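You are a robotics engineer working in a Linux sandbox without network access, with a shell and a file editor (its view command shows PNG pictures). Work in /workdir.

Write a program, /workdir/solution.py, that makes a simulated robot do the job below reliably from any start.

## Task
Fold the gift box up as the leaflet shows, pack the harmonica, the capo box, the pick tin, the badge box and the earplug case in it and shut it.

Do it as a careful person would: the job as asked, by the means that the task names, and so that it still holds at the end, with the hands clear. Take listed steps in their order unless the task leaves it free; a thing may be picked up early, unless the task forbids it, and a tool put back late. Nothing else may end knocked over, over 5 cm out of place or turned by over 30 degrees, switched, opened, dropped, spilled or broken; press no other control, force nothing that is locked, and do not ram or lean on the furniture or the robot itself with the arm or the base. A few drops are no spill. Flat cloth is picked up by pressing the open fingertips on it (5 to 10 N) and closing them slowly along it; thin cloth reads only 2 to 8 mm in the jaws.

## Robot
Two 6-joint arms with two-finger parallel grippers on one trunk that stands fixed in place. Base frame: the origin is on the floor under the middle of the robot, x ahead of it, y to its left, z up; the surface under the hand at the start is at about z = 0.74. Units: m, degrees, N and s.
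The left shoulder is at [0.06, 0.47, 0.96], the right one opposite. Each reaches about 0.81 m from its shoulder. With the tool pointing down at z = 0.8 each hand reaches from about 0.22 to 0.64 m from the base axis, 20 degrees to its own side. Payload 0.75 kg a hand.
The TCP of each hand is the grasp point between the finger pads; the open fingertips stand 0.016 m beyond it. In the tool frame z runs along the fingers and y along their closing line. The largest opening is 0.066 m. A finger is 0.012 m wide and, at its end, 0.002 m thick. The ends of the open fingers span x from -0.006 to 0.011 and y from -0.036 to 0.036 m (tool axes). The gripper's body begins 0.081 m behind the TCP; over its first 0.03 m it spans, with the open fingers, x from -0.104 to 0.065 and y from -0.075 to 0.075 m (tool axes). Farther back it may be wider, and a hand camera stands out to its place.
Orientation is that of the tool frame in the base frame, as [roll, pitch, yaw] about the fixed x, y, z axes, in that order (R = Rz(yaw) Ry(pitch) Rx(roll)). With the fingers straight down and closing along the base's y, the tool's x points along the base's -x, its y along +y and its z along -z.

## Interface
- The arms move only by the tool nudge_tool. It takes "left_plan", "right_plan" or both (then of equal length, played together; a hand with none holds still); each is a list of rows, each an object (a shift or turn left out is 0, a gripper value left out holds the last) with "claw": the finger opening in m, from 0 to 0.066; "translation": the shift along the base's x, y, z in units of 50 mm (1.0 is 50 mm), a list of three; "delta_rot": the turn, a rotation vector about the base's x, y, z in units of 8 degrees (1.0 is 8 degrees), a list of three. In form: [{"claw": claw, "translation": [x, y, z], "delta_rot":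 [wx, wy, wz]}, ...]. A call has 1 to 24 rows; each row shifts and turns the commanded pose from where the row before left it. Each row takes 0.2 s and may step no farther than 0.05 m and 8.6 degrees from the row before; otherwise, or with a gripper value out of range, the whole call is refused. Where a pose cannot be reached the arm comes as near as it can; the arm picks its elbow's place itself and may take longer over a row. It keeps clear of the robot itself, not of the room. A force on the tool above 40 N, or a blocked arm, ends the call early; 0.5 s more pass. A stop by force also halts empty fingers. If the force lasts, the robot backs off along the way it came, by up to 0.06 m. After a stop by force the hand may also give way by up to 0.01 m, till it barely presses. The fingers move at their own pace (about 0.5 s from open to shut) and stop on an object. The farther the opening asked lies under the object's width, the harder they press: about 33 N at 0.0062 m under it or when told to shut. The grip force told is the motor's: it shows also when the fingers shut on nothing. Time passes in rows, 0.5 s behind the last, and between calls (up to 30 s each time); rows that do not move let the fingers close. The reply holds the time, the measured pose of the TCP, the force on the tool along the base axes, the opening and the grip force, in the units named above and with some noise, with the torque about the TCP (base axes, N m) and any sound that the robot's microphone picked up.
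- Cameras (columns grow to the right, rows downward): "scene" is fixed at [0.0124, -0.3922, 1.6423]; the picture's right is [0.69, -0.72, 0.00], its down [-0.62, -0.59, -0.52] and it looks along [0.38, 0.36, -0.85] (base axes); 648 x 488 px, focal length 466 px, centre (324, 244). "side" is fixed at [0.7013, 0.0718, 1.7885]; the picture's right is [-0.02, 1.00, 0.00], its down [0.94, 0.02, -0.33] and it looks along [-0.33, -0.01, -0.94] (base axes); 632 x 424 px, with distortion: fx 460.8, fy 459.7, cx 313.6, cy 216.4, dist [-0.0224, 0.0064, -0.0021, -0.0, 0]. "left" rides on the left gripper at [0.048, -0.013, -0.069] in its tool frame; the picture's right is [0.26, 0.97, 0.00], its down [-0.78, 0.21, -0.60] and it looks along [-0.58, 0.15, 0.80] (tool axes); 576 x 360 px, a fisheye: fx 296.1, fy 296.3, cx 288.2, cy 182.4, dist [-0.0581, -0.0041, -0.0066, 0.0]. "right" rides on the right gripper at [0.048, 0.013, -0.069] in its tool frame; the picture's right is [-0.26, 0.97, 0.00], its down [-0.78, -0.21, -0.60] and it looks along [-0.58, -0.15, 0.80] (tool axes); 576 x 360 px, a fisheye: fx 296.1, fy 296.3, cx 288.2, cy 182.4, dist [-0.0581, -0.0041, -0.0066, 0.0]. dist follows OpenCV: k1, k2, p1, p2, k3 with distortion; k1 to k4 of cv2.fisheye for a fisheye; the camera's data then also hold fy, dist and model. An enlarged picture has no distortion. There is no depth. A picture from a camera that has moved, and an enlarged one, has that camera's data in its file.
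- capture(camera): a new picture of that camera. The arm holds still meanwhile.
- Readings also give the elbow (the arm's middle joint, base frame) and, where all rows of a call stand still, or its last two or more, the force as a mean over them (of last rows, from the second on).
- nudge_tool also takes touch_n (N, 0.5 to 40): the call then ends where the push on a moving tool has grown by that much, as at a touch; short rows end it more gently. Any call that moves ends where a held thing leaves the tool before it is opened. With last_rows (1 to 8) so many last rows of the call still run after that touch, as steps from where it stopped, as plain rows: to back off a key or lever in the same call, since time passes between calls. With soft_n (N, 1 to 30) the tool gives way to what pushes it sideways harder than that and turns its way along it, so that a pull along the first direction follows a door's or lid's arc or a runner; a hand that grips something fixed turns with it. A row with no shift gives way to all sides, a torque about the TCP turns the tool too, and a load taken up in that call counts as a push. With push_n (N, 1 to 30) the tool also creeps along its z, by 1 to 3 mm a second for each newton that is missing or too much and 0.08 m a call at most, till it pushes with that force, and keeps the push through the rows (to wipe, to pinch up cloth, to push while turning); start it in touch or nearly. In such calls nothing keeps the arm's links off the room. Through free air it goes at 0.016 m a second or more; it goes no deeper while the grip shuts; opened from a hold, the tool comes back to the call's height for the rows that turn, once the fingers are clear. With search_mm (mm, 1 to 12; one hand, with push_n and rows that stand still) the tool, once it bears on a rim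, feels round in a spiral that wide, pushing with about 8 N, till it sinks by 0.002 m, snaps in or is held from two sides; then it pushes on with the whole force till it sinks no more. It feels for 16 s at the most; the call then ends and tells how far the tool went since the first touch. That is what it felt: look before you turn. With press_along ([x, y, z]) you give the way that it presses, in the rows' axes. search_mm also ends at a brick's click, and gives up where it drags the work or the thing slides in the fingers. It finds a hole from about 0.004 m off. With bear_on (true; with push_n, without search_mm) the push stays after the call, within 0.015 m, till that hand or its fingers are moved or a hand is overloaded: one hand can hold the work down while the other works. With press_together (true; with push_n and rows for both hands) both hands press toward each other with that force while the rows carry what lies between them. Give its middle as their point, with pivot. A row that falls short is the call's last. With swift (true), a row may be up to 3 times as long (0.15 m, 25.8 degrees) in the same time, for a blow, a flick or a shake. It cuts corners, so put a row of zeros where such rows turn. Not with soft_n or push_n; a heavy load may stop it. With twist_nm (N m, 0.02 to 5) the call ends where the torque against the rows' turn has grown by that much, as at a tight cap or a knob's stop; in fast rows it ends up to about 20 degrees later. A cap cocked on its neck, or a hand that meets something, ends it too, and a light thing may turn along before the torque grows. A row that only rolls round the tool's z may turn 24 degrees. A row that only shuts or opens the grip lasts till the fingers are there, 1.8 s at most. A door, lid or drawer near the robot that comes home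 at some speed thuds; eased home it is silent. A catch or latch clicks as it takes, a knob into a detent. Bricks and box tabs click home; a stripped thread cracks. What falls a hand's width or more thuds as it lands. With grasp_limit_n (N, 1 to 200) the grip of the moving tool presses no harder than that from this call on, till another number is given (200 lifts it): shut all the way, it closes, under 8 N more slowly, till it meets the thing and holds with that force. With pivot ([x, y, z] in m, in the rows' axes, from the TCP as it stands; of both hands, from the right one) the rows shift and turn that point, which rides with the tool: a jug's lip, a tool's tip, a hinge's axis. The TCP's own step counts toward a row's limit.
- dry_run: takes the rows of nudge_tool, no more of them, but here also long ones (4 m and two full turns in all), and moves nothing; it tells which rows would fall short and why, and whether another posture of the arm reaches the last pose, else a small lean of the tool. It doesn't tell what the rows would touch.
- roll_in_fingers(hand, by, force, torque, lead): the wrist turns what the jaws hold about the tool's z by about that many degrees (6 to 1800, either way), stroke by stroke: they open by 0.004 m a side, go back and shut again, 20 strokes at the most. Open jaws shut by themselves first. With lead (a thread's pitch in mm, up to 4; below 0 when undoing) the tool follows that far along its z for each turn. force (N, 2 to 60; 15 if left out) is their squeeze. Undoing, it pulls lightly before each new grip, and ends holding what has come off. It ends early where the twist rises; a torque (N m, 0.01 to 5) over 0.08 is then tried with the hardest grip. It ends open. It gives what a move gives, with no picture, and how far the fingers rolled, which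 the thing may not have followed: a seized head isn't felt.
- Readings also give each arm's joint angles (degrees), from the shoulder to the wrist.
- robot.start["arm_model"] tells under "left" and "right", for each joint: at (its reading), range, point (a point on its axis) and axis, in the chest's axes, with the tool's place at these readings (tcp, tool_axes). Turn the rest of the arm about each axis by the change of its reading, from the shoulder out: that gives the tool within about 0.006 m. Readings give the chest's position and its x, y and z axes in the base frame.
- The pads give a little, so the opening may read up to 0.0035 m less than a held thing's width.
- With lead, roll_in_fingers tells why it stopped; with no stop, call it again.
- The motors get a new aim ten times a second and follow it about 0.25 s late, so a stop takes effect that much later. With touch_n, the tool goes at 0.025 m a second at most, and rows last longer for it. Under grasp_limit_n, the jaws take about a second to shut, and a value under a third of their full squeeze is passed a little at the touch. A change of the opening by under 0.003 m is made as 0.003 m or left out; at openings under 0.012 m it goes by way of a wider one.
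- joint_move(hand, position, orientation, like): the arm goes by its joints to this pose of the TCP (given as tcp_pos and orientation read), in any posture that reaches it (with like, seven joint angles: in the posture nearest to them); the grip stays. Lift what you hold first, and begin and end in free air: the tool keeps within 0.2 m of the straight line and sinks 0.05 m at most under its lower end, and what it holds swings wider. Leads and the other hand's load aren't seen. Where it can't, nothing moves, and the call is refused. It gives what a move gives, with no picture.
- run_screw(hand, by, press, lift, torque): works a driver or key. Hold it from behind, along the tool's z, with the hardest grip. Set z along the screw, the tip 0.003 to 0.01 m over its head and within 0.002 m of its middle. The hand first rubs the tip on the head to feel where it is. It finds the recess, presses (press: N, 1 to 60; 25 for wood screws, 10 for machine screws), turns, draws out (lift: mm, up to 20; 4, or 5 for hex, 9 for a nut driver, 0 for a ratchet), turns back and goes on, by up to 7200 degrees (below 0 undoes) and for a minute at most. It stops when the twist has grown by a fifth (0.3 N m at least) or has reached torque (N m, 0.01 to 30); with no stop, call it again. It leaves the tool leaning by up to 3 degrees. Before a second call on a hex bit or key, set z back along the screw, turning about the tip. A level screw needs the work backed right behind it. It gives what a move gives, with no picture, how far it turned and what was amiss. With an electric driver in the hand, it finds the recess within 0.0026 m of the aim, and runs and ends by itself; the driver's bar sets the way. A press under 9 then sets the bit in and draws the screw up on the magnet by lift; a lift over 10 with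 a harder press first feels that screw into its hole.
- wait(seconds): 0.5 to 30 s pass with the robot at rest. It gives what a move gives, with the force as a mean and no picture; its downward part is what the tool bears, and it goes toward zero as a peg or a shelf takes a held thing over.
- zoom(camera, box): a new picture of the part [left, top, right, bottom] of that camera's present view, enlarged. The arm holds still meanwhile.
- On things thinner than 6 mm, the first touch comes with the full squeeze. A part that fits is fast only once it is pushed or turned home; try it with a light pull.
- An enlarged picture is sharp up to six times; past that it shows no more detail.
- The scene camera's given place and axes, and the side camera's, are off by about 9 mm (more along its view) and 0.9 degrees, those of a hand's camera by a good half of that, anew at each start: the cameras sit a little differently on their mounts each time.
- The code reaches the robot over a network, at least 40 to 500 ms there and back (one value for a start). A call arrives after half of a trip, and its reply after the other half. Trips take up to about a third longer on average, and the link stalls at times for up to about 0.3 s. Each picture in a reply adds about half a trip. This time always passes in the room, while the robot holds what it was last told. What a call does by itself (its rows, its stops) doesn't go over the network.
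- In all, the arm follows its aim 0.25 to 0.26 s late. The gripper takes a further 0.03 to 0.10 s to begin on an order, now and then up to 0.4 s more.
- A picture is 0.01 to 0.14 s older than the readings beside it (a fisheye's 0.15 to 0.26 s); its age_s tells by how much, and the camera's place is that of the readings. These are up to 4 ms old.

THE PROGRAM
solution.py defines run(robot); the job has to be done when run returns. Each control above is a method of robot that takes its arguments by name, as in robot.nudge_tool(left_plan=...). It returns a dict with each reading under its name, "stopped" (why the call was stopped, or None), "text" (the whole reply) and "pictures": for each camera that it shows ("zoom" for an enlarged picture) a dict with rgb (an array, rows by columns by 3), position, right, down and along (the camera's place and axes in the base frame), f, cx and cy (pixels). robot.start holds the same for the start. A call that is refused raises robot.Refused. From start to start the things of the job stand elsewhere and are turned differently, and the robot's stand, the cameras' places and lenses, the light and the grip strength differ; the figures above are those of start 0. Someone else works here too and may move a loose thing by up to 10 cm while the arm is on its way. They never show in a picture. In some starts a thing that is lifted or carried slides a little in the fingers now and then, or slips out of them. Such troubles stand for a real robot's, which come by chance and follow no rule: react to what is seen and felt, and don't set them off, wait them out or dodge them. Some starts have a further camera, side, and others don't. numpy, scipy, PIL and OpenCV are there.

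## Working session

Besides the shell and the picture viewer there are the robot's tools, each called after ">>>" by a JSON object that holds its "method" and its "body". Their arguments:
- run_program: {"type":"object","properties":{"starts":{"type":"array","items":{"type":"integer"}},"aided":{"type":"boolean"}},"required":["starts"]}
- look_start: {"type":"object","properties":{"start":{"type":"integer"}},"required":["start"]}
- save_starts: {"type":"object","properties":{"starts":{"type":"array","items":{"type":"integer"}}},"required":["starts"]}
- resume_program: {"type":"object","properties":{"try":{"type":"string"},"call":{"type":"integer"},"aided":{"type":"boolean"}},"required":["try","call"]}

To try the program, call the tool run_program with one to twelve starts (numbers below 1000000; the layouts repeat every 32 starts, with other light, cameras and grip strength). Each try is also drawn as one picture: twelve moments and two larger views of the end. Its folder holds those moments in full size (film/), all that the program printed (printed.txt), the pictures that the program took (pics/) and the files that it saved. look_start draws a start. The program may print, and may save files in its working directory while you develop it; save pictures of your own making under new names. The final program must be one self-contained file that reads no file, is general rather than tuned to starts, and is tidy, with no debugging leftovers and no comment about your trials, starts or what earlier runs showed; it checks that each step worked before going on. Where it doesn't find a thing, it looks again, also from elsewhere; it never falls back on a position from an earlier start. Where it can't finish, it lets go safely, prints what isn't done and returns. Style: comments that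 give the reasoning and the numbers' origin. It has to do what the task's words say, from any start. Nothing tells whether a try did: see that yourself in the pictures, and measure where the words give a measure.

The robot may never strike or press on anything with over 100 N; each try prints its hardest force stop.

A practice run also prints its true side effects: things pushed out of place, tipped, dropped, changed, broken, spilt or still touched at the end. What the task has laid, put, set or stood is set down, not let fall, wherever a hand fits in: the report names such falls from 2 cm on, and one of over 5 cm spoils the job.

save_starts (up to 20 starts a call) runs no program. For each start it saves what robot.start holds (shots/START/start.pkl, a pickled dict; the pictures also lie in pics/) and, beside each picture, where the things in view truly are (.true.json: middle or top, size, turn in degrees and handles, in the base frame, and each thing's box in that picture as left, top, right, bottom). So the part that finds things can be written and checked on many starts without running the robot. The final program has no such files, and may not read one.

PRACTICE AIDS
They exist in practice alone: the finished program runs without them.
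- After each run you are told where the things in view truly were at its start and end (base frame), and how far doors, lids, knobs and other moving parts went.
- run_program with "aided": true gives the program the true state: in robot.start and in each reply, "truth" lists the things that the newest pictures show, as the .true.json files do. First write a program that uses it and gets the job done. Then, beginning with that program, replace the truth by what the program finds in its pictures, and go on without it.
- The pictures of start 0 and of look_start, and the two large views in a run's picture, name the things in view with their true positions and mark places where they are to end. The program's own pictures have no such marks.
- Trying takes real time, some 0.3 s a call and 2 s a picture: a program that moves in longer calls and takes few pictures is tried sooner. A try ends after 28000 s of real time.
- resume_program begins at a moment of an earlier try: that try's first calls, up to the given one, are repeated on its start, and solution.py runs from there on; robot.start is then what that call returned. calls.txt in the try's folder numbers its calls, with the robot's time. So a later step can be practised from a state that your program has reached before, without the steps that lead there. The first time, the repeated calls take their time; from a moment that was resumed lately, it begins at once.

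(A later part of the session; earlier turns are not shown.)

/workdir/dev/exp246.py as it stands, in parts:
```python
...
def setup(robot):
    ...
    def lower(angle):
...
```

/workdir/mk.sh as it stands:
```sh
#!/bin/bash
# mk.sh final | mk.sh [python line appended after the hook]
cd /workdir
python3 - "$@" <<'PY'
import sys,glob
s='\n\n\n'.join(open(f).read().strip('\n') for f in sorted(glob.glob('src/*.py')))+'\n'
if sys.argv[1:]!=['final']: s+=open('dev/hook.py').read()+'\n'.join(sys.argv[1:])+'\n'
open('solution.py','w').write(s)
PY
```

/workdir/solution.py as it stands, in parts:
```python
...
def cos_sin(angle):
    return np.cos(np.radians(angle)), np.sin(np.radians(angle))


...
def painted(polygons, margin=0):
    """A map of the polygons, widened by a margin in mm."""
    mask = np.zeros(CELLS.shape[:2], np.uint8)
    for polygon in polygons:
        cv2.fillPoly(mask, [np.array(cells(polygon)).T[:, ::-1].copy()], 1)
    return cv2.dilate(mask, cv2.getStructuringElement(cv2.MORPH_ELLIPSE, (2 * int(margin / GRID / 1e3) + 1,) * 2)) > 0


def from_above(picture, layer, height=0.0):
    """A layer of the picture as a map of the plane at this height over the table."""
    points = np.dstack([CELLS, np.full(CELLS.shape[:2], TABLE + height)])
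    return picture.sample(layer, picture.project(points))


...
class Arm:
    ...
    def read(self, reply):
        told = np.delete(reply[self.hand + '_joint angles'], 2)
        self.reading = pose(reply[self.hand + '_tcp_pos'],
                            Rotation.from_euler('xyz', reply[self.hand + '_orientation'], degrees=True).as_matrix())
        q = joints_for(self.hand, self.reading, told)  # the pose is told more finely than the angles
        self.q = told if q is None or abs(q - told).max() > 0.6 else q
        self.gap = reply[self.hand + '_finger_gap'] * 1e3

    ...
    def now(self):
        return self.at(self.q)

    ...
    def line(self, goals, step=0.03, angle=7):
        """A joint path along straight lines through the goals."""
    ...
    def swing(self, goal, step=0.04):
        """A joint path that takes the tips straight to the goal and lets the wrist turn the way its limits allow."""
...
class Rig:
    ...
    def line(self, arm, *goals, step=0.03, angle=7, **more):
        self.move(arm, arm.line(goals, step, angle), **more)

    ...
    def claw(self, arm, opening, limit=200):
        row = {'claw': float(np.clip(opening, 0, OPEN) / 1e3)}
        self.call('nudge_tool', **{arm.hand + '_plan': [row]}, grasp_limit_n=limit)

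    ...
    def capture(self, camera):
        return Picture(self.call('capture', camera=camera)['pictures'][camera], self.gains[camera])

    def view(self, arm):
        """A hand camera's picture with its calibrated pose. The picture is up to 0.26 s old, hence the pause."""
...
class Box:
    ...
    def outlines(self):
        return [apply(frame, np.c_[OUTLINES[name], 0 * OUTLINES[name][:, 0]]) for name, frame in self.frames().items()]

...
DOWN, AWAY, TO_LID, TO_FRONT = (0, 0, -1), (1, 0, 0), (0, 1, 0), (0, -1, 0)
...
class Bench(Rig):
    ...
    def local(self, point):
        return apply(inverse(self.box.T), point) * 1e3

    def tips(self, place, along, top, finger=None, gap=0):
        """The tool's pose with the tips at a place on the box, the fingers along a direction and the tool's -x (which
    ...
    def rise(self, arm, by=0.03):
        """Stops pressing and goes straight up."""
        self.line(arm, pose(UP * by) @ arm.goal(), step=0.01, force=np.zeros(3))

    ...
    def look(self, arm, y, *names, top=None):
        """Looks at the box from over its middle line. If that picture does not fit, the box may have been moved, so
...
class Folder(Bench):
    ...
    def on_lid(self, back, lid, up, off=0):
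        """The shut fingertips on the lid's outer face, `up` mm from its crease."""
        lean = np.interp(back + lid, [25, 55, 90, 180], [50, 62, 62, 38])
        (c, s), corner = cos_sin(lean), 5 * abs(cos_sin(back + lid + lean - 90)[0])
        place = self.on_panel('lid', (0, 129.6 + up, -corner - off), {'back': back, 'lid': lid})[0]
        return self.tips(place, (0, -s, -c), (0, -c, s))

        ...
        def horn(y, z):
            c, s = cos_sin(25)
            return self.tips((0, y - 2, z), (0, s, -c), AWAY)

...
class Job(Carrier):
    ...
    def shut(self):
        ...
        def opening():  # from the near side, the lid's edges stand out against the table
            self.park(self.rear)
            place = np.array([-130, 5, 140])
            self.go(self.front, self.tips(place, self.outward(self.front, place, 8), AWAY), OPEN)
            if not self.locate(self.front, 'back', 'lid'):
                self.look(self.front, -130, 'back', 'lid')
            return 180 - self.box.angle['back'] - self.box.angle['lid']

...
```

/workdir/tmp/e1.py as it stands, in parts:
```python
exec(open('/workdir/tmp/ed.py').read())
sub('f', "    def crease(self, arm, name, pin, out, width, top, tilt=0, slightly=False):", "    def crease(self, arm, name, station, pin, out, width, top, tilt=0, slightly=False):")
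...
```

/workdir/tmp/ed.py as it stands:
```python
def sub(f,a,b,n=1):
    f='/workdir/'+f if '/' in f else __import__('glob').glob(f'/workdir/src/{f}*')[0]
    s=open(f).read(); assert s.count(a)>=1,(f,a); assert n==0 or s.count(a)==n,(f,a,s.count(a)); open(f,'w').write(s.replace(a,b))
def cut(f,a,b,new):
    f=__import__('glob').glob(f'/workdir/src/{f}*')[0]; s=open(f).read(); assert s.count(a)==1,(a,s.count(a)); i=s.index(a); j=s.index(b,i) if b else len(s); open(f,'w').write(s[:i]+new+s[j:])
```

>>> {"method": "resume_program", "body": {"try": "090_start246", "call": 825, "aided": true}}

```text
start 246: the program ran to its end; ended at 2098 s after 119 calls; force stops 0; side effects: none; picture: runs/096_start246/film.png
truly, at the start (base frame, m): gift box middle [0.416, -0.112, 0.741], turned 22.0 degrees; harmonica middle [0.612, -0.356, 0.75], turned -111.0 degrees; gift box inside top [0.415, -0.11, 0.743], turned 22.0 degrees; capo box middle [0.471, -0.401, 0.75], turned 64.0 degrees; pick tin middle [0.376, -0.442, 0.749], turned 51.0 degrees; badge box middle [0.342, 0.383, 0.749], turned 129.0 degrees; earplug case middle [0.573, 0.208, 0.75], turned -147.0 degrees; gift box lid middle [0.34, 0.074, 0.741], turned to 0.0 degrees (shut 90.0, open 0.0); gift box back wall middle [0.377, -0.016, 0.741], turned to -0.0 degrees (shut 90.0, open 0.0); gift box lid flap middle [0.305, 0.161, 0.741], turned to 0.0 degrees (shut 90.0, open 0.0); gift box right lid wing middle [0.443, 0.12, 0.741], turned to 0.0 degrees (shut 90.0, open 0.0); gift box left lid wing middle [0.235, 0.035, 0.741], turned to 0.0 degrees (shut 90.0, open 0.0); gift box right back ear middle [0.491, 0.03, 0.741], turned to 0.0 degrees (shut 90.0, open 0.0); gift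 box left back ear middle [0.263, -0.064, 0.741], turned to 0.0 degrees (shut 90.0, open 0.0); gift box right side middle [0.53, -0.065, 0.741], turned to 0.0 degrees (shut 90.0, open 0.0); gift box left side middle [0.302, -0.159, 0.741], turned to 0.0 degrees (shut 90.0, open 0.0)
truly, at the end (base frame, m): gift box middle [0.376, -0.044, 0.741], turned -5.0 degrees; harmonica middle [0.356, 0.006, 0.753], turned 177.0 degrees; gift box inside top [0.376, -0.043, 0.743], turned -5.0 degrees; capo box middle [0.343, -0.03, 0.753], turned -4.0 degrees; pick tin middle [0.424, -0.073, 0.752], turned -6.0 degrees; badge box middle [0.338, -0.081, 0.752], turned -4.0 degrees; earplug case middle [0.435, -0.017, 0.753], turned -170.0 degrees; gift box wall top middle [0.37, -0.118, 0.795], turned to 90.3 degrees (shut 90.0, open 0.0); gift box front wall middle [0.37, -0.121, 0.768], turned to 89.5 degrees (shut 90.0, open 0.0); gift box inner wall middle [0.37, -0.114, 0.768], turned to 89.0 degrees (shut 90.0, open 0.0); gift box left side middle [0.28, -0.036, 0.768], turned to 89.4 degrees (shut 90.0, open 0.0); gift box right side middle [0.472, -0.052, 0.768], turned to 89.6 degrees (shut 90.0, open 0.0); gift box right back ear middle [0.449, 0.023, 0.768], turned to 89.6 degrees (shut 90.0, open 0.0); gift box left back ear middle [0.315, 0.037, 0.768], turned to 85.3 degrees (shut 90.0, open 0.0); gift box back wall middle [0.384, 0.053, 0.758], turned to 37.5 degrees (shut 90.0, open 0.0); gift box lid middle [0.391, 0.131, 0.816], turned to -1.0 degrees (shut 90.0, open 0.0)
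truly, parts that move: gift box lid turns from 90 (shut) to 0 (open) degrees: 0 at the start, -1 to 4.9 on the way, -1 at the end; gift box back wall turns from 90 (shut) to 0 (open) degrees: -0 at the start, -0 to 89.9 on the way, 37.5 at the end; gift box lid flap turns from 90 (shut) to 0 (open) degrees: 0 at the start, 0 to 74.3 on the way, 74.3 at the end; gift box right lid wing turns from 90 (shut) to 0 (open) degrees: 0 at the start, 0 to 95.1 on the way, 95.1 at the end; gift box left lid wing turns from 90 (shut) to 0 (open) degrees: 0 at the start, 0 to 88.9 on the way, 88.9 at the end; gift box right back ear turns from 90 (shut) to 0 (open) degrees: 0 at the start, 0 to 89.6 on the way, 89.6 at the end; gift box left back ear turns from 90 (shut) to 0 (open) degrees: 0 at the start, 0 to 85.8 on the way, 85.3 at the end; gift box right side turns from 90 (shut) to 0 (open) degrees: 0 at the start, 0 to 89.6 on the way, 89.6 at the end
rear away box [371. -12.] [40.9, None, 74.3] front [  1.  -71.9  55.5] rear [-94.  416.2 243.1]
upright box [371. -12.] [40.9, None, 74.3] front [  0.1 -71.6  56.6] rear [-94.9 416.5 242.7]
opened box [371. -12.] [40.9, None, 74.3] front [  0.4 -71.8  56.7] rear [-95.1 416.6 242.6]
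rose box [371. -12.] [40.9, None, 74.3] front [ -1.  -72.3  83.4] rear [-95.3 416.7 242.6]
[379.1 -12.2] 38.463124774917944 -2.0
held -65 box [371. -12.] [40.9, None, 74.3] front [  0.7 -65.5  54.2] rear [-99.  415.8 243.1]
   rose box [370. -19.] [40.8, -0.1, None] front [  0.7 -75.5  67.7] rear [-99.  415.8 243.1]
held -67 box [370. -19.] [40.8, -0.1, None] front [  0.5 -66.9  54.6] rear [-109.6  419.7  243.9]
   rose box [370. -25.] [40.6, -0.1, None] front [  1.6 -77.6  67.6] rear [-109.6  419.7  243.9]
held -69 box [370. -25.] [40.6, -0.1, None] front [ -1.9 -68.2  55. ] rear [-115.   424.2  244.3]
   rose box [372. -32.] [39.4, -0.5, None] front [  1.7 -78.1  69.1] rear [-115.   424.2  244.3]
held -71 box [372. -32.] [39.4, -0.5, None] front [ -1.1 -71.3  56. ] rear [-127.6  428.3  244.6]
   rose box [373. -36.] [38.9, -0.6, None] front [  2.6 -80.6  69.8] rear [-127.6  428.3  244.6]
held -73 box [373. -36.] [38.9, -0.6, None] front [ -1.1 -72.1  56.4] rear [-130.7  431.8  244.7]
   rose box [375. -43.] [37.9, -0.9, None] front [  1.9 -82.9  68.2] rear [-130.7  431.8  244.7]
held -74.5 box [375. -42.] [37.9, -0.9, None] front [ -1.1 -75.6  55.1] rear [-143.   435.3  244.7]
   rose box [376. -44.] [37.5, -1.0, None] front [  3.1 -83.7  70.8] rear [-143.   435.3  244.7]
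held -76 box [376. -44.] [37.5, -1.0, None] front [ -0.8 -77.5  54.6] rear [-144.9  436.2  244.7]
   rose box [376. -44.] [37.5, -1.0, None] front [  3.  -85.   69.5] rear [-144.9  436.2  244.7]
```

```bash
cd /workdir && cat > dev/exp246c.py <<'E'
def tell(job, what):
    T = {t['name']: t for t in job.robot.capture(camera='side')['truth']}
    top = np.array(T['gift box wall top']['centre']) * 1e3 if 'gift box wall top' in T else None
    print(what, 'roll', top, [T.get('gift box ' + n, {}).get('now') for n in ('wall top', 'lid', 'lid flap')], 'front', job.local(job.front.now()[:3, 3]), round(job.front.gap, 1))
    return top is not None and top[2] > 797
def run(robot):
    self = job = setup(robot); front, rear = job.front, job.rear
    def at(z, lean=45, y=-73):
        c, s = cos_sin(lean)
        return self.tips((0, y, z), (0, s, -c), AWAY)
    self.line(rear, *(self.on_lid(90, angle, 85) for angle in np.r_[8:53:6, 57]))
    self.line(rear, self.on_lid(90, 55, 128), step=0.01)
    self.rise(front, 0.002); tell(job, 'eased')
    for what, move in (('nothing', lambda: 0), ('claw', lambda: (self.claw(front, 6), self.claw(front, 0))), ('tilt', lambda: self.line(front, at(58, 25), angle=5))):
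        move(); tell(job, what); self.rise(front, 0.012)
        if not tell(job, '   up'):
            break
        self.rise(front, -0.012)
E
cat tmp/solution_090.py dev/exp246.py dev/exp246c.py > solution.py
```

```text
(no output)
```

>>> {"method": "resume_program", "body": {"try": "090_start246", "call": 825, "aided": true}}

```text
start 246: the program ran to its end; ended at 1882 s after 18 calls; force stops 0; side effects: gift box lid is still touched; gift box flap is still touched; picture: runs/097_start246/film.png
truly, at the start (base frame, m): gift box middle [0.416, -0.112, 0.741], turned 22.0 degrees; harmonica middle [0.612, -0.356, 0.75], turned -111.0 degrees; gift box inside top [0.415, -0.11, 0.743], turned 22.0 degrees; capo box middle [0.471, -0.401, 0.75], turned 64.0 degrees; pick tin middle [0.376, -0.442, 0.749], turned 51.0 degrees; badge box middle [0.342, 0.383, 0.749], turned 129.0 degrees; earplug case middle [0.573, 0.208, 0.75], turned -147.0 degrees; gift box lid middle [0.34, 0.074, 0.741], turned to 0.0 degrees (shut 90.0, open 0.0); gift box back wall middle [0.377, -0.016, 0.741], turned to -0.0 degrees (shut 90.0, open 0.0); gift box lid flap middle [0.305, 0.161, 0.741], turned to 0.0 degrees (shut 90.0, open 0.0); gift box right lid wing middle [0.443, 0.12, 0.741], turned to 0.0 degrees (shut 90.0, open 0.0); gift box left lid wing middle [0.235, 0.035, 0.741], turned to 0.0 degrees (shut 90.0, open 0.0); gift box right back ear middle [0.491, 0.03, 0.741], turned to 0.0 degrees (shut 90.0, open 0.0); gift box left back ear middle [0.263, -0.064, 0.741], turned to 0.0 degrees (shut 90.0, open 0.0); gift box right side middle [0.53, -0.065, 0.741], turned to 0.0 degrees (shut 90.0, open 0.0); gift box left side middle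 [0.302, -0.159, 0.741], turned to 0.0 degrees (shut 90.0, open 0.0)
truly, at the end (base frame, m): gift box middle [0.37, -0.013, 0.741], turned 1.0 degrees; pick tin middle [0.421, -0.037, 0.752], turned 0.0 degrees; badge box middle [0.336, -0.053, 0.752], turned 2.0 degrees; gift box wall top middle [0.371, -0.087, 0.794], turned to 90.9 degrees (shut 90.0, open 0.0); gift box lid flap middle [0.371, -0.07, 0.864], turned to 75.8 degrees (shut 90.0, open 0.0); gift box front wall middle [0.371, -0.09, 0.768], turned to 89.5 degrees (shut 90.0, open 0.0); gift box inner wall middle [0.371, -0.083, 0.768], turned to 88.3 degrees (shut 90.0, open 0.0); gift box lid middle [0.37, 0.005, 0.836], turned to 54.3 degrees (shut 90.0, open 0.0); gift box left front ear middle [0.304, -0.088, 0.768], turned to 89.6 degrees (shut 90.0, open 0.0); gift box left lid wing middle [0.277, -0.011, 0.822], turned to 88.9 degrees (shut 90.0, open 0.0); gift box left side middle [0.273, -0.015, 0.768], turned to 89.5 degrees (shut 90.0, open 0.0); gift box back wall middle [0.369, 0.063, 0.768], turned to 90.1 degrees (shut 90.0, open 0.0); leaflet middle [0.748, -0.055, 0.873], turned -84.0 degrees
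truly, parts that move: gift box lid turns from 90 (shut) to 0 (open) degrees: 0 at the start, 0 to 57.5 on the way, 54.3 at the end; gift box back wall turns from 90 (shut) to 0 (open) degrees: -0 at the start, -0 to 90.5 on the way, 90.1 at the end; gift box lid flap turns from 90 (shut) to 0 (open) degrees: 0 at the start, 0 to 75.8 on the way, 75.8 at the end; gift box right lid wing turns from 90 (shut) to 0 (open) degrees: 0 at the start, 0 to 95.1 on the way, 95.1 at the end; gift box left lid wing turns from 90 (shut) to 0 (open) degrees: 0 at the start, 0 to 88.9 on the way, 88.9 at the end; gift box right back ear turns from 90 (shut) to 0 (open) degrees: 0 at the start, 0 to 90 on the way, 90 at the end; gift box left back ear turns from 90 (shut) to 0 (open) degrees: 0 at the start, 0 to 0 on the way, 0 at the end; gift box right side turns from 90 (shut) to 0 (open) degrees: 0 at the start, 0 to 89.6 on the way, 89.6 at the end
eased roll [372. -86. 794.] [90.7, 53.9, 74.2] front [  0.8 -72.5  55.7] 0.0
nothing roll [372. -86. 794.] [90.7, 53.9, 74.2] front [  0.8 -72.5  55.7] 0.0
   up roll [370. -87. 803.] [90.6, 57.0, 74.2] front [ -1.  -74.   64.1] 0.0
claw roll [370. -86. 794.] [91.2, 54.1, 74.2] front [ -1.  -72.6  55.6] 0.0
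   up roll [369. -86. 804.] [91.0, 57.5, 74.2] front [ -1.3 -73.5  64.9] 0.0
tilt roll [371. -87. 794.] [90.9, 54.3, 75.8] front [  0.9 -74.6  56.1] 0.0
   up roll [371. -87. 794.] [90.9, 54.3, 75.8] front [ -0.3 -75.8  62.9] 0.0
```

```bash
cd /workdir && python3 - <<'E'
exec(open('/workdir/tmp/ed.py').read())
sub('f','''        self.rise(front, 0.002)
        self.line(front, self.tips((0, -120, 70), (0, 1, -1), AWAY))
        lower(66)
        self.move(front, front.swing(horn(-115, 82)), free=True)
''','''        self.rise(front, 0.002)
        self.line(front, horn(-71, 58), angle=5)  # thin tips can wedge in the roll's crease; a tilt levers them out
        self.rise(front, 0.01)
        self.line(front, horn(-115, 82), step=0.015, free=True)
        lower(66)
''')
sub('h','''            if not self.locate(self.front, 'back', 'lid'):
                self.look(self.front, -130, 'back', 'lid')
''','''            picture = self.view(self.front)
            # The open box has much the same outline as the shut one, but its green and blue things show in it.
            packed = from_above(picture, (picture.colour['green'] | picture.colour['blue']).astype('f'), 0.02)
            if packed[painted(self.box.outlines()[:1])].mean() > 0.03:  # in full view they cover a sixth of the floor
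                self.box.angle.update(back=45, lid=35)
            if not self.locate(self.front, 'back', 'lid', picture=picture):
                self.look(self.front, -130, 'back', 'lid')
''')
E
cat > dev/exp246d.py <<'E'
def run(robot):
    self = job = setup(robot); job.box.angle.update(back=95, lid=-2)
    for name in ('hold', 'get_behind_lid', 'look_at_lid'):
        setattr(job, name, lambda *a, name=name: delattr(job, name))
    locate = job.locate
    def loc(*a, **k):
        ok = locate(*a, **k); tell(job, f"seen {ok} {job.box.T[:2, 3] * 1e3} {job.box.angle['back']:.0f} {job.box.angle['lid']:.0f}"); return ok
    job.locate = loc
    if SPOIL:
        line = job.line
        def spoil(arm, *goals, **k):
            if k.get('angle') == 5:
                job.line = line; return
            return line(arm, *goals, **k)
        job.line = spoil
    try:
        job.shut(); print('DONE')
    except Trouble as e:
        print('TROUBLE', e)
SPOIL = False
E
./mk.sh final && cp solution.py tmp/new.py && cat tmp/new.py dev/exp246.py dev/exp246d.py > solution.py
```

```text
(no output)
```

>>> {"method": "resume_program", "body": {"try": "090_start246", "call": 825, "aided": true}}

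```text
start 246: the program ran to its end; ended at 1960 s after 41 calls; force stops 0; side effects: none; picture: runs/098_start246/film.png
truly, at the start (base frame, m): gift box middle [0.416, -0.112, 0.741], turned 22.0 degrees; harmonica middle [0.612, -0.356, 0.75], turned -111.0 degrees; gift box inside top [0.415, -0.11, 0.743], turned 22.0 degrees; capo box middle [0.471, -0.401, 0.75], turned 64.0 degrees; pick tin middle [0.376, -0.442, 0.749], turned 51.0 degrees; badge box middle [0.342, 0.383, 0.749], turned 129.0 degrees; earplug case middle [0.573, 0.208, 0.75], turned -147.0 degrees; gift box lid middle [0.34, 0.074, 0.741], turned to 0.0 degrees (shut 90.0, open 0.0); gift box back wall middle [0.377, -0.016, 0.741], turned to -0.0 degrees (shut 90.0, open 0.0); gift box lid flap middle [0.305, 0.161, 0.741], turned to 0.0 degrees (shut 90.0, open 0.0); gift box right lid wing middle [0.443, 0.12, 0.741], turned to 0.0 degrees (shut 90.0, open 0.0); gift box left lid wing middle [0.235, 0.035, 0.741], turned to 0.0 degrees (shut 90.0, open 0.0); gift box right back ear middle [0.491, 0.03, 0.741], turned to 0.0 degrees (shut 90.0, open 0.0); gift box left back ear middle [0.263, -0.064, 0.741], turned to 0.0 degrees (shut 90.0, open 0.0); gift box right side middle [0.53, -0.065, 0.741], turned to 0.0 degrees (shut 90.0, open 0.0); gift box left side middle [0.302, -0.159, 0.741], turned to 0.0 degrees (shut 90.0, open 0.0)
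truly, at the end (base frame, m): gift box wall top middle [0.372, -0.086, 0.795], turned to 90.5 degrees (shut 90.0, open 0.0); gift box front wall middle [0.372, -0.089, 0.768], turned to 89.5 degrees (shut 90.0, open 0.0); gift box inner wall middle [0.372, -0.082, 0.768], turned to 88.8 degrees (shut 90.0, open 0.0); gift box lid flap middle [0.372, -0.078, 0.772], turned to 87.3 degrees (shut 90.0, open 0.0); gift box back wall middle [0.371, 0.065, 0.768], turned to 87.6 degrees (shut 90.0, open 0.0); gift box left side middle [0.275, -0.013, 0.768], turned to 89.4 degrees (shut 90.0, open 0.0); gift box left lid wing middle [0.279, -0.01, 0.774], turned to 88.9 degrees (shut 90.0, open 0.0)
truly, parts that move: gift box lid turns from 90 (shut) to 0 (open) degrees: 0 at the start, 0 to 92.4 on the way, 92.4 at the end; gift box back wall turns from 90 (shut) to 0 (open) degrees: -0 at the start, -0 to 90.5 on the way, 87.6 at the end; gift box lid flap turns from 90 (shut) to 0 (open) degrees: 0 at the start, 0 to 105 on the way, 87.3 at the end; gift box right lid wing turns from 90 (shut) to 0 (open) degrees: 0 at the start, 0 to 95.1 on the way, 94.4 at the end; gift box left lid wing turns from 90 (shut) to 0 (open) degrees: 0 at the start, 0 to 88.9 on the way, 88.9 at the end; gift box right back ear turns from 90 (shut) to 0 (open) degrees: 0 at the start, 0 to 90.1 on the way, 89.5 at the end; gift box left back ear turns from 90 (shut) to 0 (open) degrees: 0 at the start, 0 to 89.5 on the way, 89.5 at the end; gift box right side turns from 90 (shut) to 0 (open) degrees: 0 at the start, 0 to 89.6 on the way, 89.6 at the end
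seen True [379.9 -11.3] 89 94 box [372. -12.] [87.5, 90.1, 89.3] front [-131.     3.1  140.2] rear [-100.8  414.7  241.9]
seen True [379.9 -12.5] 88 94 box [371. -13.] [87.6, 92.4, 87.3] front [-130.     6.1  141.3] rear [-103.6  417.6  242.8]
DONE
```

```bash
cd /workdir && sed -i 's/job.line = line; return/job.line = line; return line(arm, job.tips((0, -120, 70), (0, 1, -1), AWAY))/' dev/exp246d.py && (cat tmp/new.py dev/exp246.py dev/exp246d.py; echo "SPOIL = True") > solution.py
```

```text
(no output)
```

>>> {"method": "resume_program", "body": {"try": "090_start246", "call": 825, "aided": true}}

```text
start 246: the program ran to its end; ended at 2019 s after 77 calls; force stops 1, the hardest at 40 N; side effects: none; picture: runs/099_start246/film.png
truly, at the start (base frame, m): gift box middle [0.416, -0.112, 0.741], turned 22.0 degrees; harmonica middle [0.612, -0.356, 0.75], turned -111.0 degrees; gift box inside top [0.415, -0.11, 0.743], turned 22.0 degrees; capo box middle [0.471, -0.401, 0.75], turned 64.0 degrees; pick tin middle [0.376, -0.442, 0.749], turned 51.0 degrees; badge box middle [0.342, 0.383, 0.749], turned 129.0 degrees; earplug case middle [0.573, 0.208, 0.75], turned -147.0 degrees; gift box lid middle [0.34, 0.074, 0.741], turned to 0.0 degrees (shut 90.0, open 0.0); gift box back wall middle [0.377, -0.016, 0.741], turned to -0.0 degrees (shut 90.0, open 0.0); gift box lid flap middle [0.305, 0.161, 0.741], turned to 0.0 degrees (shut 90.0, open 0.0); gift box right lid wing middle [0.443, 0.12, 0.741], turned to 0.0 degrees (shut 90.0, open 0.0); gift box left lid wing middle [0.235, 0.035, 0.741], turned to 0.0 degrees (shut 90.0, open 0.0); gift box right back ear middle [0.491, 0.03, 0.741], turned to 0.0 degrees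 (shut 90.0, open 0.0); gift box left back ear middle [0.263, -0.064, 0.741], turned to 0.0 degrees (shut 90.0, open 0.0); gift box right side middle [0.53, -0.065, 0.741], turned to 0.0 degrees (shut 90.0, open 0.0); gift box left side middle [0.302, -0.159, 0.741], turned to 0.0 degrees (shut 90.0, open 0.0)
truly, at the end (base frame, m): gift box wall top middle [0.382, -0.14, 0.795], turned to 90.4 degrees (shut 90.0, open 0.0); gift box front wall middle [0.382, -0.144, 0.768], turned to 89.5 degrees (shut 90.0, open 0.0); gift box inner wall middle [0.382, -0.136, 0.768], turned to 88.9 degrees (shut 90.0, open 0.0); gift box lid flap middle [0.382, -0.132, 0.773], turned to 87.6 degrees (shut 90.0, open 0.0); gift box left lid wing middle [0.29, -0.063, 0.775], turned to 88.9 degrees (shut 90.0, open 0.0); gift box left side middle [0.286, -0.066, 0.768], turned to 89.4 degrees (shut 90.0, open 0.0); gift box lid middle [0.382, -0.06, 0.795], turned to 92.1 degrees (shut 90.0, open 0.0)
truly, parts that move: gift box lid turns from 90 (shut) to 0 (open) degrees: 0 at the start, 0 to 92.2 on the way, 92.1 at the end; gift box back wall turns from 90 (shut) to 0 (open) degrees: -0 at the start, -0 to 90.5 on the way, 87.6 at the end; gift box lid flap turns from 90 (shut) to 0 (open) degrees: 0 at the start, 0 to 140.4 on the way, 87.6 at the end; gift box right lid wing turns from 90 (shut) to 0 (open) degrees: 0 at the start, 0 to 95.1 on the way, 94.5 at the end; gift box left lid wing turns from 90 (shut) to 0 (open) degrees: 0 at the start, 0 to 88.9 on the way, 88.9 at the end; gift box right back ear turns from 90 (shut) to 0 (open) degrees: 0 at the start, 0 to 90.1 on the way, 89.5 at the end; gift box left back ear turns from 90 (shut) to 0 (open) degrees: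 0 at the start, 0 to 89.5 on the way, 89.5 at the end; gift box right side turns from 90 (shut) to 0 (open) degrees: 0 at the start, 0 to 89.6 on the way, 89.6 at the end
shut the lid: stopped in row 1 (left hand): the force on the tool passed its limit at 40 N (the readings are from after the stop); the commanded pose is now the measured one
seen True [392.6 -67.4] 46 34 box [383. -66.] [46.7, 34.6, 82.2] front [-148.    58.6  132.4] rear [-117.4  468.9  242.6]
shut the lid: not done yet
seen True [392.  -65.5] 88 90 box [383. -66.] [87.5, 90.6, 88.8] front [-130.9    3.2  139.3] rear [-117.   468.   240.6]
seen True [391.4 -66.7] 88 91 box [382. -67.] [87.6, 92.1, 87.6] front [-132.1    5.9  137.3] rear [-120.8  469.3  241.3]
DONE
```

```bash
cd /workdir && cat mk.sh && ./mk.sh final && wc -l solution.py && awk 'length>120' solution.py | head && diff <(cat tmp/solution_090.py) solution.py; ls runs 2>/dev/null | tail -5; ls
```

```text
#!/bin/bash
# mk.sh final | mk.sh [python line appended after the hook]
cd /workdir
python3 - "$@" <<'PY'
import sys,glob
s='\n\n\n'.join(open(f).read().strip('\n') for f in sorted(glob.glob('src/*.py')))+'\n'
if sys.argv[1:]!=['final']: s+=open('dev/hook.py').read()+'\n'.join(sys.argv[1:])+'\n'
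open('solution.py','w').write(s)
PY
1997 solution.py
1559c1559,1561
<         self.line(front, self.tips((0, -120, 70), (0, 1, -1), AWAY))
---
>         self.line(front, horn(-71, 58), angle=5)  # thin tips can wedge in the roll's crease; a tilt levers them out
>         self.rise(front, 0.01)
>         self.line(front, horn(-115, 82), step=0.015, free=True)
1561d1562
<         self.move(front, front.swing(horn(-115, 82)), free=True)
1953c1954,1959
<             if not self.locate(self.front, 'back', 'lid'):
---
>             picture = self.view(self.front)
>             # The open box has much the same outline as the shut one, but its green and blue things show in it.
>             packed = from_above(picture, (picture.colour['green'] | picture.colour['blue']).astype('f'), 0.02)
>             if packed[painted(self.box.outlines()[:1])].mean() > 0.03:  # in full view they cover a sixth of the floor
>                 self.box.angle.update(back=45, lid=35)
>             if not self.locate(self.front, 'back', 'lid', picture=picture):
095_start246
096_start246
097_start246
098_start246
099_start246
dev
lg.py
mk.sh
mockall.sh
mont.py
pics
runs
shots
solution.py
src
start0
t.sh
tmp
```

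```bash
cd /workdir && cat src/h_job.py
```

```text
# ------------------------------------------------------------------------------------------------------------ the job

# Where each thing lies in the box, with its length along x (mm), and how far the hand leans toward the lid to keep the
# wedge of its fingers off the nearest wall. This leaves a finger's room between them, and room for wings and flap.
# The long things go in from the back to the front, so that opening fingers nudge them away from the flap's way.
PLACES = {'harmonica': (-29, 50, -14), 'capo box': (-36, 8, 0), 'pick tin': (49, -26, 6),
          'badge box': (-30, -38, 15), 'earplug case': (56, 33, -6)}
# The table that the hands sweep around the box while they fold it (mm).
ELBOW_ROOM = symmetric([(55, -345), (55, -200), (200, -150), (200, 265), (110, 345), (45, 380)])


class Job(Carrier):
    """The steps of the job."""

    def station(self, x=0.395, y=-0.06):
        """The box square to the robot. At the default place both arms reach all that they have to fold."""
        side = np.sign(self.box.T[1, 1])
        return pose(UP * (self.box.T[2, 3] - TABLE)) @ Box.lying(x, y * side, 90 - 90 * side).T

    def find_all(self):
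        self.find_box()
        self.calibrate_arms()
        self.survey(*THINGS)
        # To raise a near panel, a finger has to stand on the table 0.156 m this side of the box's middle. The blank
        # may hide the table's edge in places, so the nearer readings count. The platform needs 0.415 m in any case.
        bare = cv2.blur(self.wood, (5, 15))[:, abs(CELLS[0, :, 1]) < 0.35] > 0.5
        edge = np.percentile(CELLS[bare.argmax(0)[bare.any(0)], 0, 0], 25)
        self.outer = self.station(np.clip(edge + 0.172, 0.415, 0.455))

    def make_room(self):
        sweep = [Box(blend(self.box.T, self.outer, share)) for share in np.linspace(0, 1, 12)]
        self.taken = painted([outline for box in sweep for outline in box.outlines()], 15) | painted(
            [apply(T, np.c_[ELBOW_ROOM, np.zeros(len(ELBOW_ROOM))] / 1e3) for T in (self.outer, self.station(0.36))])

        def clear(thing):
            return not (painted([thing.outline()]) & self.taken).any()

        for name in THINGS:
            if not clear(self.things[name]):
                self.bring(name, clear)
        self.park(self.rear)
        self.look(self.front, -130)

    def raise_sides(self):
        front, rear = self.front, self.rear
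        self.crease(front, 'near side', self.outer, (-90, -40, 0), (-1, 0, 0), 53, TO_LID, tilt=8)
        self.crease(front, 'far side', self.station(0.34), (90, -40, 0), AWAY, 53, TO_LID, tilt=8)
        # The inner wall's edge is lifted a little now, while a finger can still pin the card: the roll starts under it.
        # The pin stands in the middle of the 7 mm strip between the two walls, or the wrong crease would bend.
        self.crease(front, 'inner', self.station(), (0, -133.4, 0), TO_FRONT, 52, AWAY, slightly=True)
        self.slide(self.station(), front)
        self.hold(rear, (0, 100, 0), (0, -0.6, -1), 20)
        for side in (NEAR, FAR):
            ears = [WHICH[side] + 'front ear', WHICH[side] + 'back ear']
            self.box.angle.update(dict.fromkeys(ears, -22))  # they meet the card as the side goes over, and bend back
            self.overbend(front, WHICH[side] + 'side', (96.5 * side, -15, 0), (side, 0, 0), 53, (0, 0.15, -1), TO_FRONT,
                          93, lead=16 + 6 * side, also=ears)  # the arm is softer at the far side

    def fold_front_ears(self):
        self.front_ear(NEAR)
        self.front_ear(FAR)

    def roll_front_wall(self):
        def action():
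            if self.box.angle['front'] < 18:
                self.hold(self.rear, (5, -40, 0), (0.15, -0.8, -1), 24)
                self.look(self.front, -170, 'inner')
                self.lift_front()
            self.hold(self.rear, (0, 62, 0), (0, -0.6, -1), 20)
            # Seen from behind, the wall stands out against the table.
            self.look(self.front, -110, 'front', 'inner', *(['top'] if self.box.angle['top'] else []), top=TO_FRONT)
            if self.box.angle['front'] < 18:
                return
            try:
                self.roll()
                self.press_home()
            finally:
                if self.box.angle['front'] < 90:
                    self.claw(self.front, OPEN)  # or the springing wall would cling to the fingers and lift the box
                    self.rise(self.front, 0.08)

        self.attempt('lock the front wall', self.front, action, lambda: self.box.angle['front'] == 90, tries=5)
        for side in (NEAR, FAR):
            self.box.angle.update({WHICH[side] + 'side': 90, WHICH[side] + 'front ear': 90})

    def fold_back_ears(self):
        front = self.front
        self.line(front, self.tips((-5, -71, 12), (0, 0.09, -1), AWAY), angle=4)  # it holds the box by the roll
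        self.claw(front, 0)
        front.contact = np.zeros(3)
        self.push(front, 10)
        self.look(self.rear, 130, 'near back ear', 'far back ear')
        self.back_ear(NEAR)
        self.back_ear(FAR)
        self.push(front, 0)
        self.claw(front, 30)
        self.rise(front, 0.07)
        self.park(front)

    def fold_wings_and_flap(self):
        """These need the table under the lid, so they are creased before the back wall goes up."""
        rear = self.rear
        self.crease(rear, 'near wing', self.outer, (-85.3, 217, 0), (-1, 0, 0), 45, TO_FRONT)
        self.crease(rear, 'far wing', self.station(0.385), (85.3, 217, 0), AWAY, 45, TO_FRONT)
        self.crease(rear, 'flap', self.station(), (0, 266.2, 0), TO_LID, 45, AWAY)
        self.slide(self.station(), rear)
        self.hold(self.front, (0, 33, 0), (0, 0.22, -1), 20)
        for side in (NEAR, FAR):
            hinge = (91.8 * side, 215, 0)
            self.overbend(rear, WHICH[side] + 'wing', hinge, (side, 0, 0), 45, (0, -0.1, -1), TO_FRONT, 92)
        # The flap is left short of square: its spring against the front wall is what keeps the lid shut.
        self.overbend(rear, 'flap', (0, 272.7, 0), TO_LID, 45, (0.1, 0, -1), AWAY, 72)

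    def stand_back_wall(self, *hold):
        def action():
            self.hold(self.front, *hold)
            if self.box.angle['back'] < 18:
                self.lift_lid()
            self.raise_back()
            self.rise(self.front, 0.07)

        def raised():
            self.look_at_lid()
            return self.box.angle['back'] >= 35

        self.attempt('raise the back wall', self.rear, action, raised)

    def raise_back_wall(self):
        self.slide(self.station(0.38, 0), self.rear)  # where both hands reach into it
        self.stand_back_wall((25, -15, 0), (0, 0.25, -1), 20)

    def pack(self, name):
        x, y, lean = PLACES[name]

        def places(thing):
            flat = pose(self.point((x, y, CARD + 1)), turn(UP * heading(self.vector(AWAY))))
            axis = np.cross(UP, self.vector(TO_LID))
            return [(pose(UP * thing.size[1] / 2e3 * abs(cos_sin(angle)[1])) @ about(flat[:3, 3], axis * angle) @ flat,
                     0.3 * abs(angle - lean)) for angle in (lean - 6, lean, lean + 6)]

        def inside(thing):  # clear of the flap and the wings; toward the back, the wings taper off above the things
            across, back, _ = self.local(thing.outline()).T
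            return (abs(across) < np.where(back < 25, 89, 99)).all() and -61 < back.min() and back.max() < 80

        self.bring(name, inside, places)

    def shut(self):
        forces = iter((12, 20, 26, 26))  # more force pushes a wing past a thing that is in its way

        def opening():  # from the near side, the lid's edges stand out against the table
            self.park(self.rear)
            place = np.array([-130, 5, 140])
            self.go(self.front, self.tips(place, self.outward(self.front, place, 8), AWAY), OPEN)
            picture = self.view(self.front)
            # The open box has much the same outline as the shut one, but its green and blue things show in it.
            packed = from_above(picture, (picture.colour['green'] | picture.colour['blue']).astype('f'), 0.02)
            if packed[painted(self.box.outlines()[:1])].mean() > 0.03:  # in full view they cover a sixth of the floor
                self.box.angle.update(back=45, lid=35)
            if not self.locate(self.front, 'back', 'lid', picture=picture):
                self.look(self.front, -130, 'back', 'lid')
            return 180 - self.box.angle['back'] - self.box.angle['lid']

        def action():
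            if self.box.angle['back'] < 28:  # something has pressed it down again
                self.stand_back_wall(*ON_ROLL)
            if self.box.angle['back'] + self.box.angle['lid'] < 166:  # the flap is not in yet
                self.close_lid()
                if opening() > 14:
                    return
            self.press_seam(next(forces))

        self.look_at_lid()
        self.attempt('shut the lid', self.rear, action, lambda: opening() < 3, tries=4)
        self.park(self.front)

    def steps(self):
        return [('find the box and the things', self.find_all), ('make room', self.make_room),
                ('raise the sides', self.raise_sides), ('fold the front ears in', self.fold_front_ears),
                ('roll the front wall over', self.roll_front_wall), ('fold the back ears in', self.fold_back_ears),
                ('fold the wings and the flap', self.fold_wings_and_flap),
                ('raise the back wall', self.raise_back_wall),
                *((f'pack the {name}', lambda name=name: self.pack(name)) for name in THINGS),
                ('shut the box', self.shut)]


def run(robot):
    job = Job(robot)
    steps = job.steps()
    for i, (what, step) in enumerate(steps):
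        try:
            step()
        except (Trouble, ValueError) as trouble:  # the latter comes from a fit that has nothing to work on
            print(f'Stopped: {trouble}. Not done: {"; ".join(what for what, _ in steps[i:])}.')
            for arm in job.arms.values():
                job.back_off(arm)
            return
    print('The box is folded, packed and shut.')
```

```bash
cd /workdir && sed -n '/def close_lid/,$p' src/f_folds.py; ./mk.sh; (FAST=1 timeout 500 python3 dev/mock2.py 3 20 2>&1 | tail -30); ./mk.sh final
```

```text
    def close_lid(self):
        """The rear hand swings the lid over. The flap would land on the front wall, so the front hand's fingers stand
        there as a shoehorn. From then on the rear hand goes only straight down, since it would drag the light box."""
        front, rear, bias = self.front, self.rear, 0

        def horn(y, z):
            c, s = cos_sin(25)
            return self.tips((0, y - 2, z), (0, s, -c), AWAY)

        def lower(angle):
            nonlocal bias  # the lid's push and the joints' friction keep the hand a few millimetres high
            (c, s), (run, rise) = cos_sin(50), cos_sin(angle)
            goal = self.tips((0, -32, 57.6 + (108.5 * run + 1.5) / rise), (0, -s, -c), (0, -c, s))
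            for _ in range(2):
                self.line(rear, pose(UP * bias) @ goal, step=0.006)
                high = rear.now()[2, 3] - goal[2, 3]
                if high < 0.002 or bias - high < -0.015:
                    break
                bias -= high

        self.hold(front, *ON_ROLL)
        self.get_behind_lid()
        back, lid = self.box.angle['back'] - 5, self.box.angle['lid'] + 5
        self.box.angle.update(back=85, lid=55)  # about where the lid comes to rest if it is let go early
        self.line(rear, *(self.on_lid(angle, lid, 85) for angle in np.r_[back:90:8, 90]))
        self.line(rear, *(self.on_lid(90, angle, 85) for angle in np.r_[min(lid + 5, 50):53:6, 57]))
        self.line(rear, self.on_lid(90, 55, 128), step=0.01)
        lower(58)
        self.rise(front, 0.002)
        self.line(front, horn(-71, 58), angle=5)  # thin tips can wedge in the roll's crease; a tilt levers them out
        self.rise(front, 0.01)
        self.line(front, horn(-115, 82), step=0.015, free=True)
        lower(66)
        for y, z in ((-85, 72), (-70, 63), (-61, 61)):
            self.line(front, horn(y, z), step=0.005)
        for angle, y in ((71, -62), (76, -64), (79, -66)):
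            lower(angle)
            self.line(front, horn(y, 61))
        self.line(front, horn(-130, 85), step=0.012)
        lower(85)
        self.wait(10)
        self.box.angle.update(back=87, lid=88, flap=90)
        self.rise(rear, 0.06)
        self.park(rear)

    def press_seam(self, newtons):
        """One fingertip on the lid and one on the front wall press the lid flush and no farther."""
        arm = self.front
        self.go(arm, self.tips((0, -61, 72), DOWN, AWAY), 24)
        self.line(arm, self.tips((0, -61, 56), DOWN, AWAY), step=0.003)
        arm.contact = np.zeros(3)
        self.push(arm, newtons)
        self.wait(25)
        self.rise(arm)
3 harm:16 capo:3 badg:inf PULL badg:13 316 !! ['heard: click, click']
harm>box:3 capo>box:4 pick>box:46 badg>box:23 earp>box:13 DONE 708
   calls 708 pics 66 time 1354
20 badg:14 earp:5 291 !! ['heard: click, click']
harm>box:23 capo>box:10 pick>box:10 badg>box:27 earp>box:10 DONE 688
   calls 688 pics 63 time 1330
     find_all/calib/park {'left r': -594}
```

```bash
cd /workdir; ls runs/099_start246 runs/090_start246; grep -rIil -E "minutes? left|min left|time left|deadline" runs/09*_start246 tmp/*.txt tmp/*.md 2>/dev/null | head; cmp solution.py tmp/new.py && echo "solution.py = clean new build"; ls -ld --time-style=full-iso runs/090_start2{27,36,45,46} runs/09[1-9]_start246 tmp/solution_090.py
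```

```text
runs/090_start246:
calls.txt
film
film.png
pics
printed.txt
solution.py

runs/099_start246:
calls.txt
film
film.png
pics
printed.txt
solution.py
solution.py = clean new build
drwxr-xr-x 4 agent agent   4096 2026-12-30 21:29:35.514016522 +0000 runs/090_start227
drwxr-xr-x 4 agent agent   4096 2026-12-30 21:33:14.546024527 +0000 runs/090_start236
drwxr-xr-x 4 agent agent   4096 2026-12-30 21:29:59.906017413 +0000 runs/090_start245
drwxr-xr-x 4 agent agent   4096 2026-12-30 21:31:17.334020243 +0000 runs/090_start246
drwxr-xr-x 4 agent agent   4096 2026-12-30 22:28:42.413878274 +0000 runs/091_start246
drwxr-xr-x 4 agent agent   4096 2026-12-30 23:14:58.265979729 +0000 runs/092_start246
drwxr-xr-x 4 agent agent   4096 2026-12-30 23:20:25.621991694 +0000 runs/094_start246
drwxr-xr-x 4 agent agent   4096 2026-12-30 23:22:23.041995985 +0000 runs/095_start246
drwxr-xr-x 4 agent agent   4096 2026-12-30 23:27:49.814007929 +0000 runs/096_start246
drwxr-xr-x 4 agent agent   4096 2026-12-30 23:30:19.302013392 +0000 runs/097_start246
drwxr-xr-x 4 agent agent   4096 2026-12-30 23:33:57.030021350 +0000 runs/098_start246
drwxr-xr-x 4 agent agent   4096 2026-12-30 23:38:38.854031651 +0000 runs/099_start246
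-rw-r--r-- 1 agent agent 103563 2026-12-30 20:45:21.195276001 +0000 tmp/solution_090.py
```

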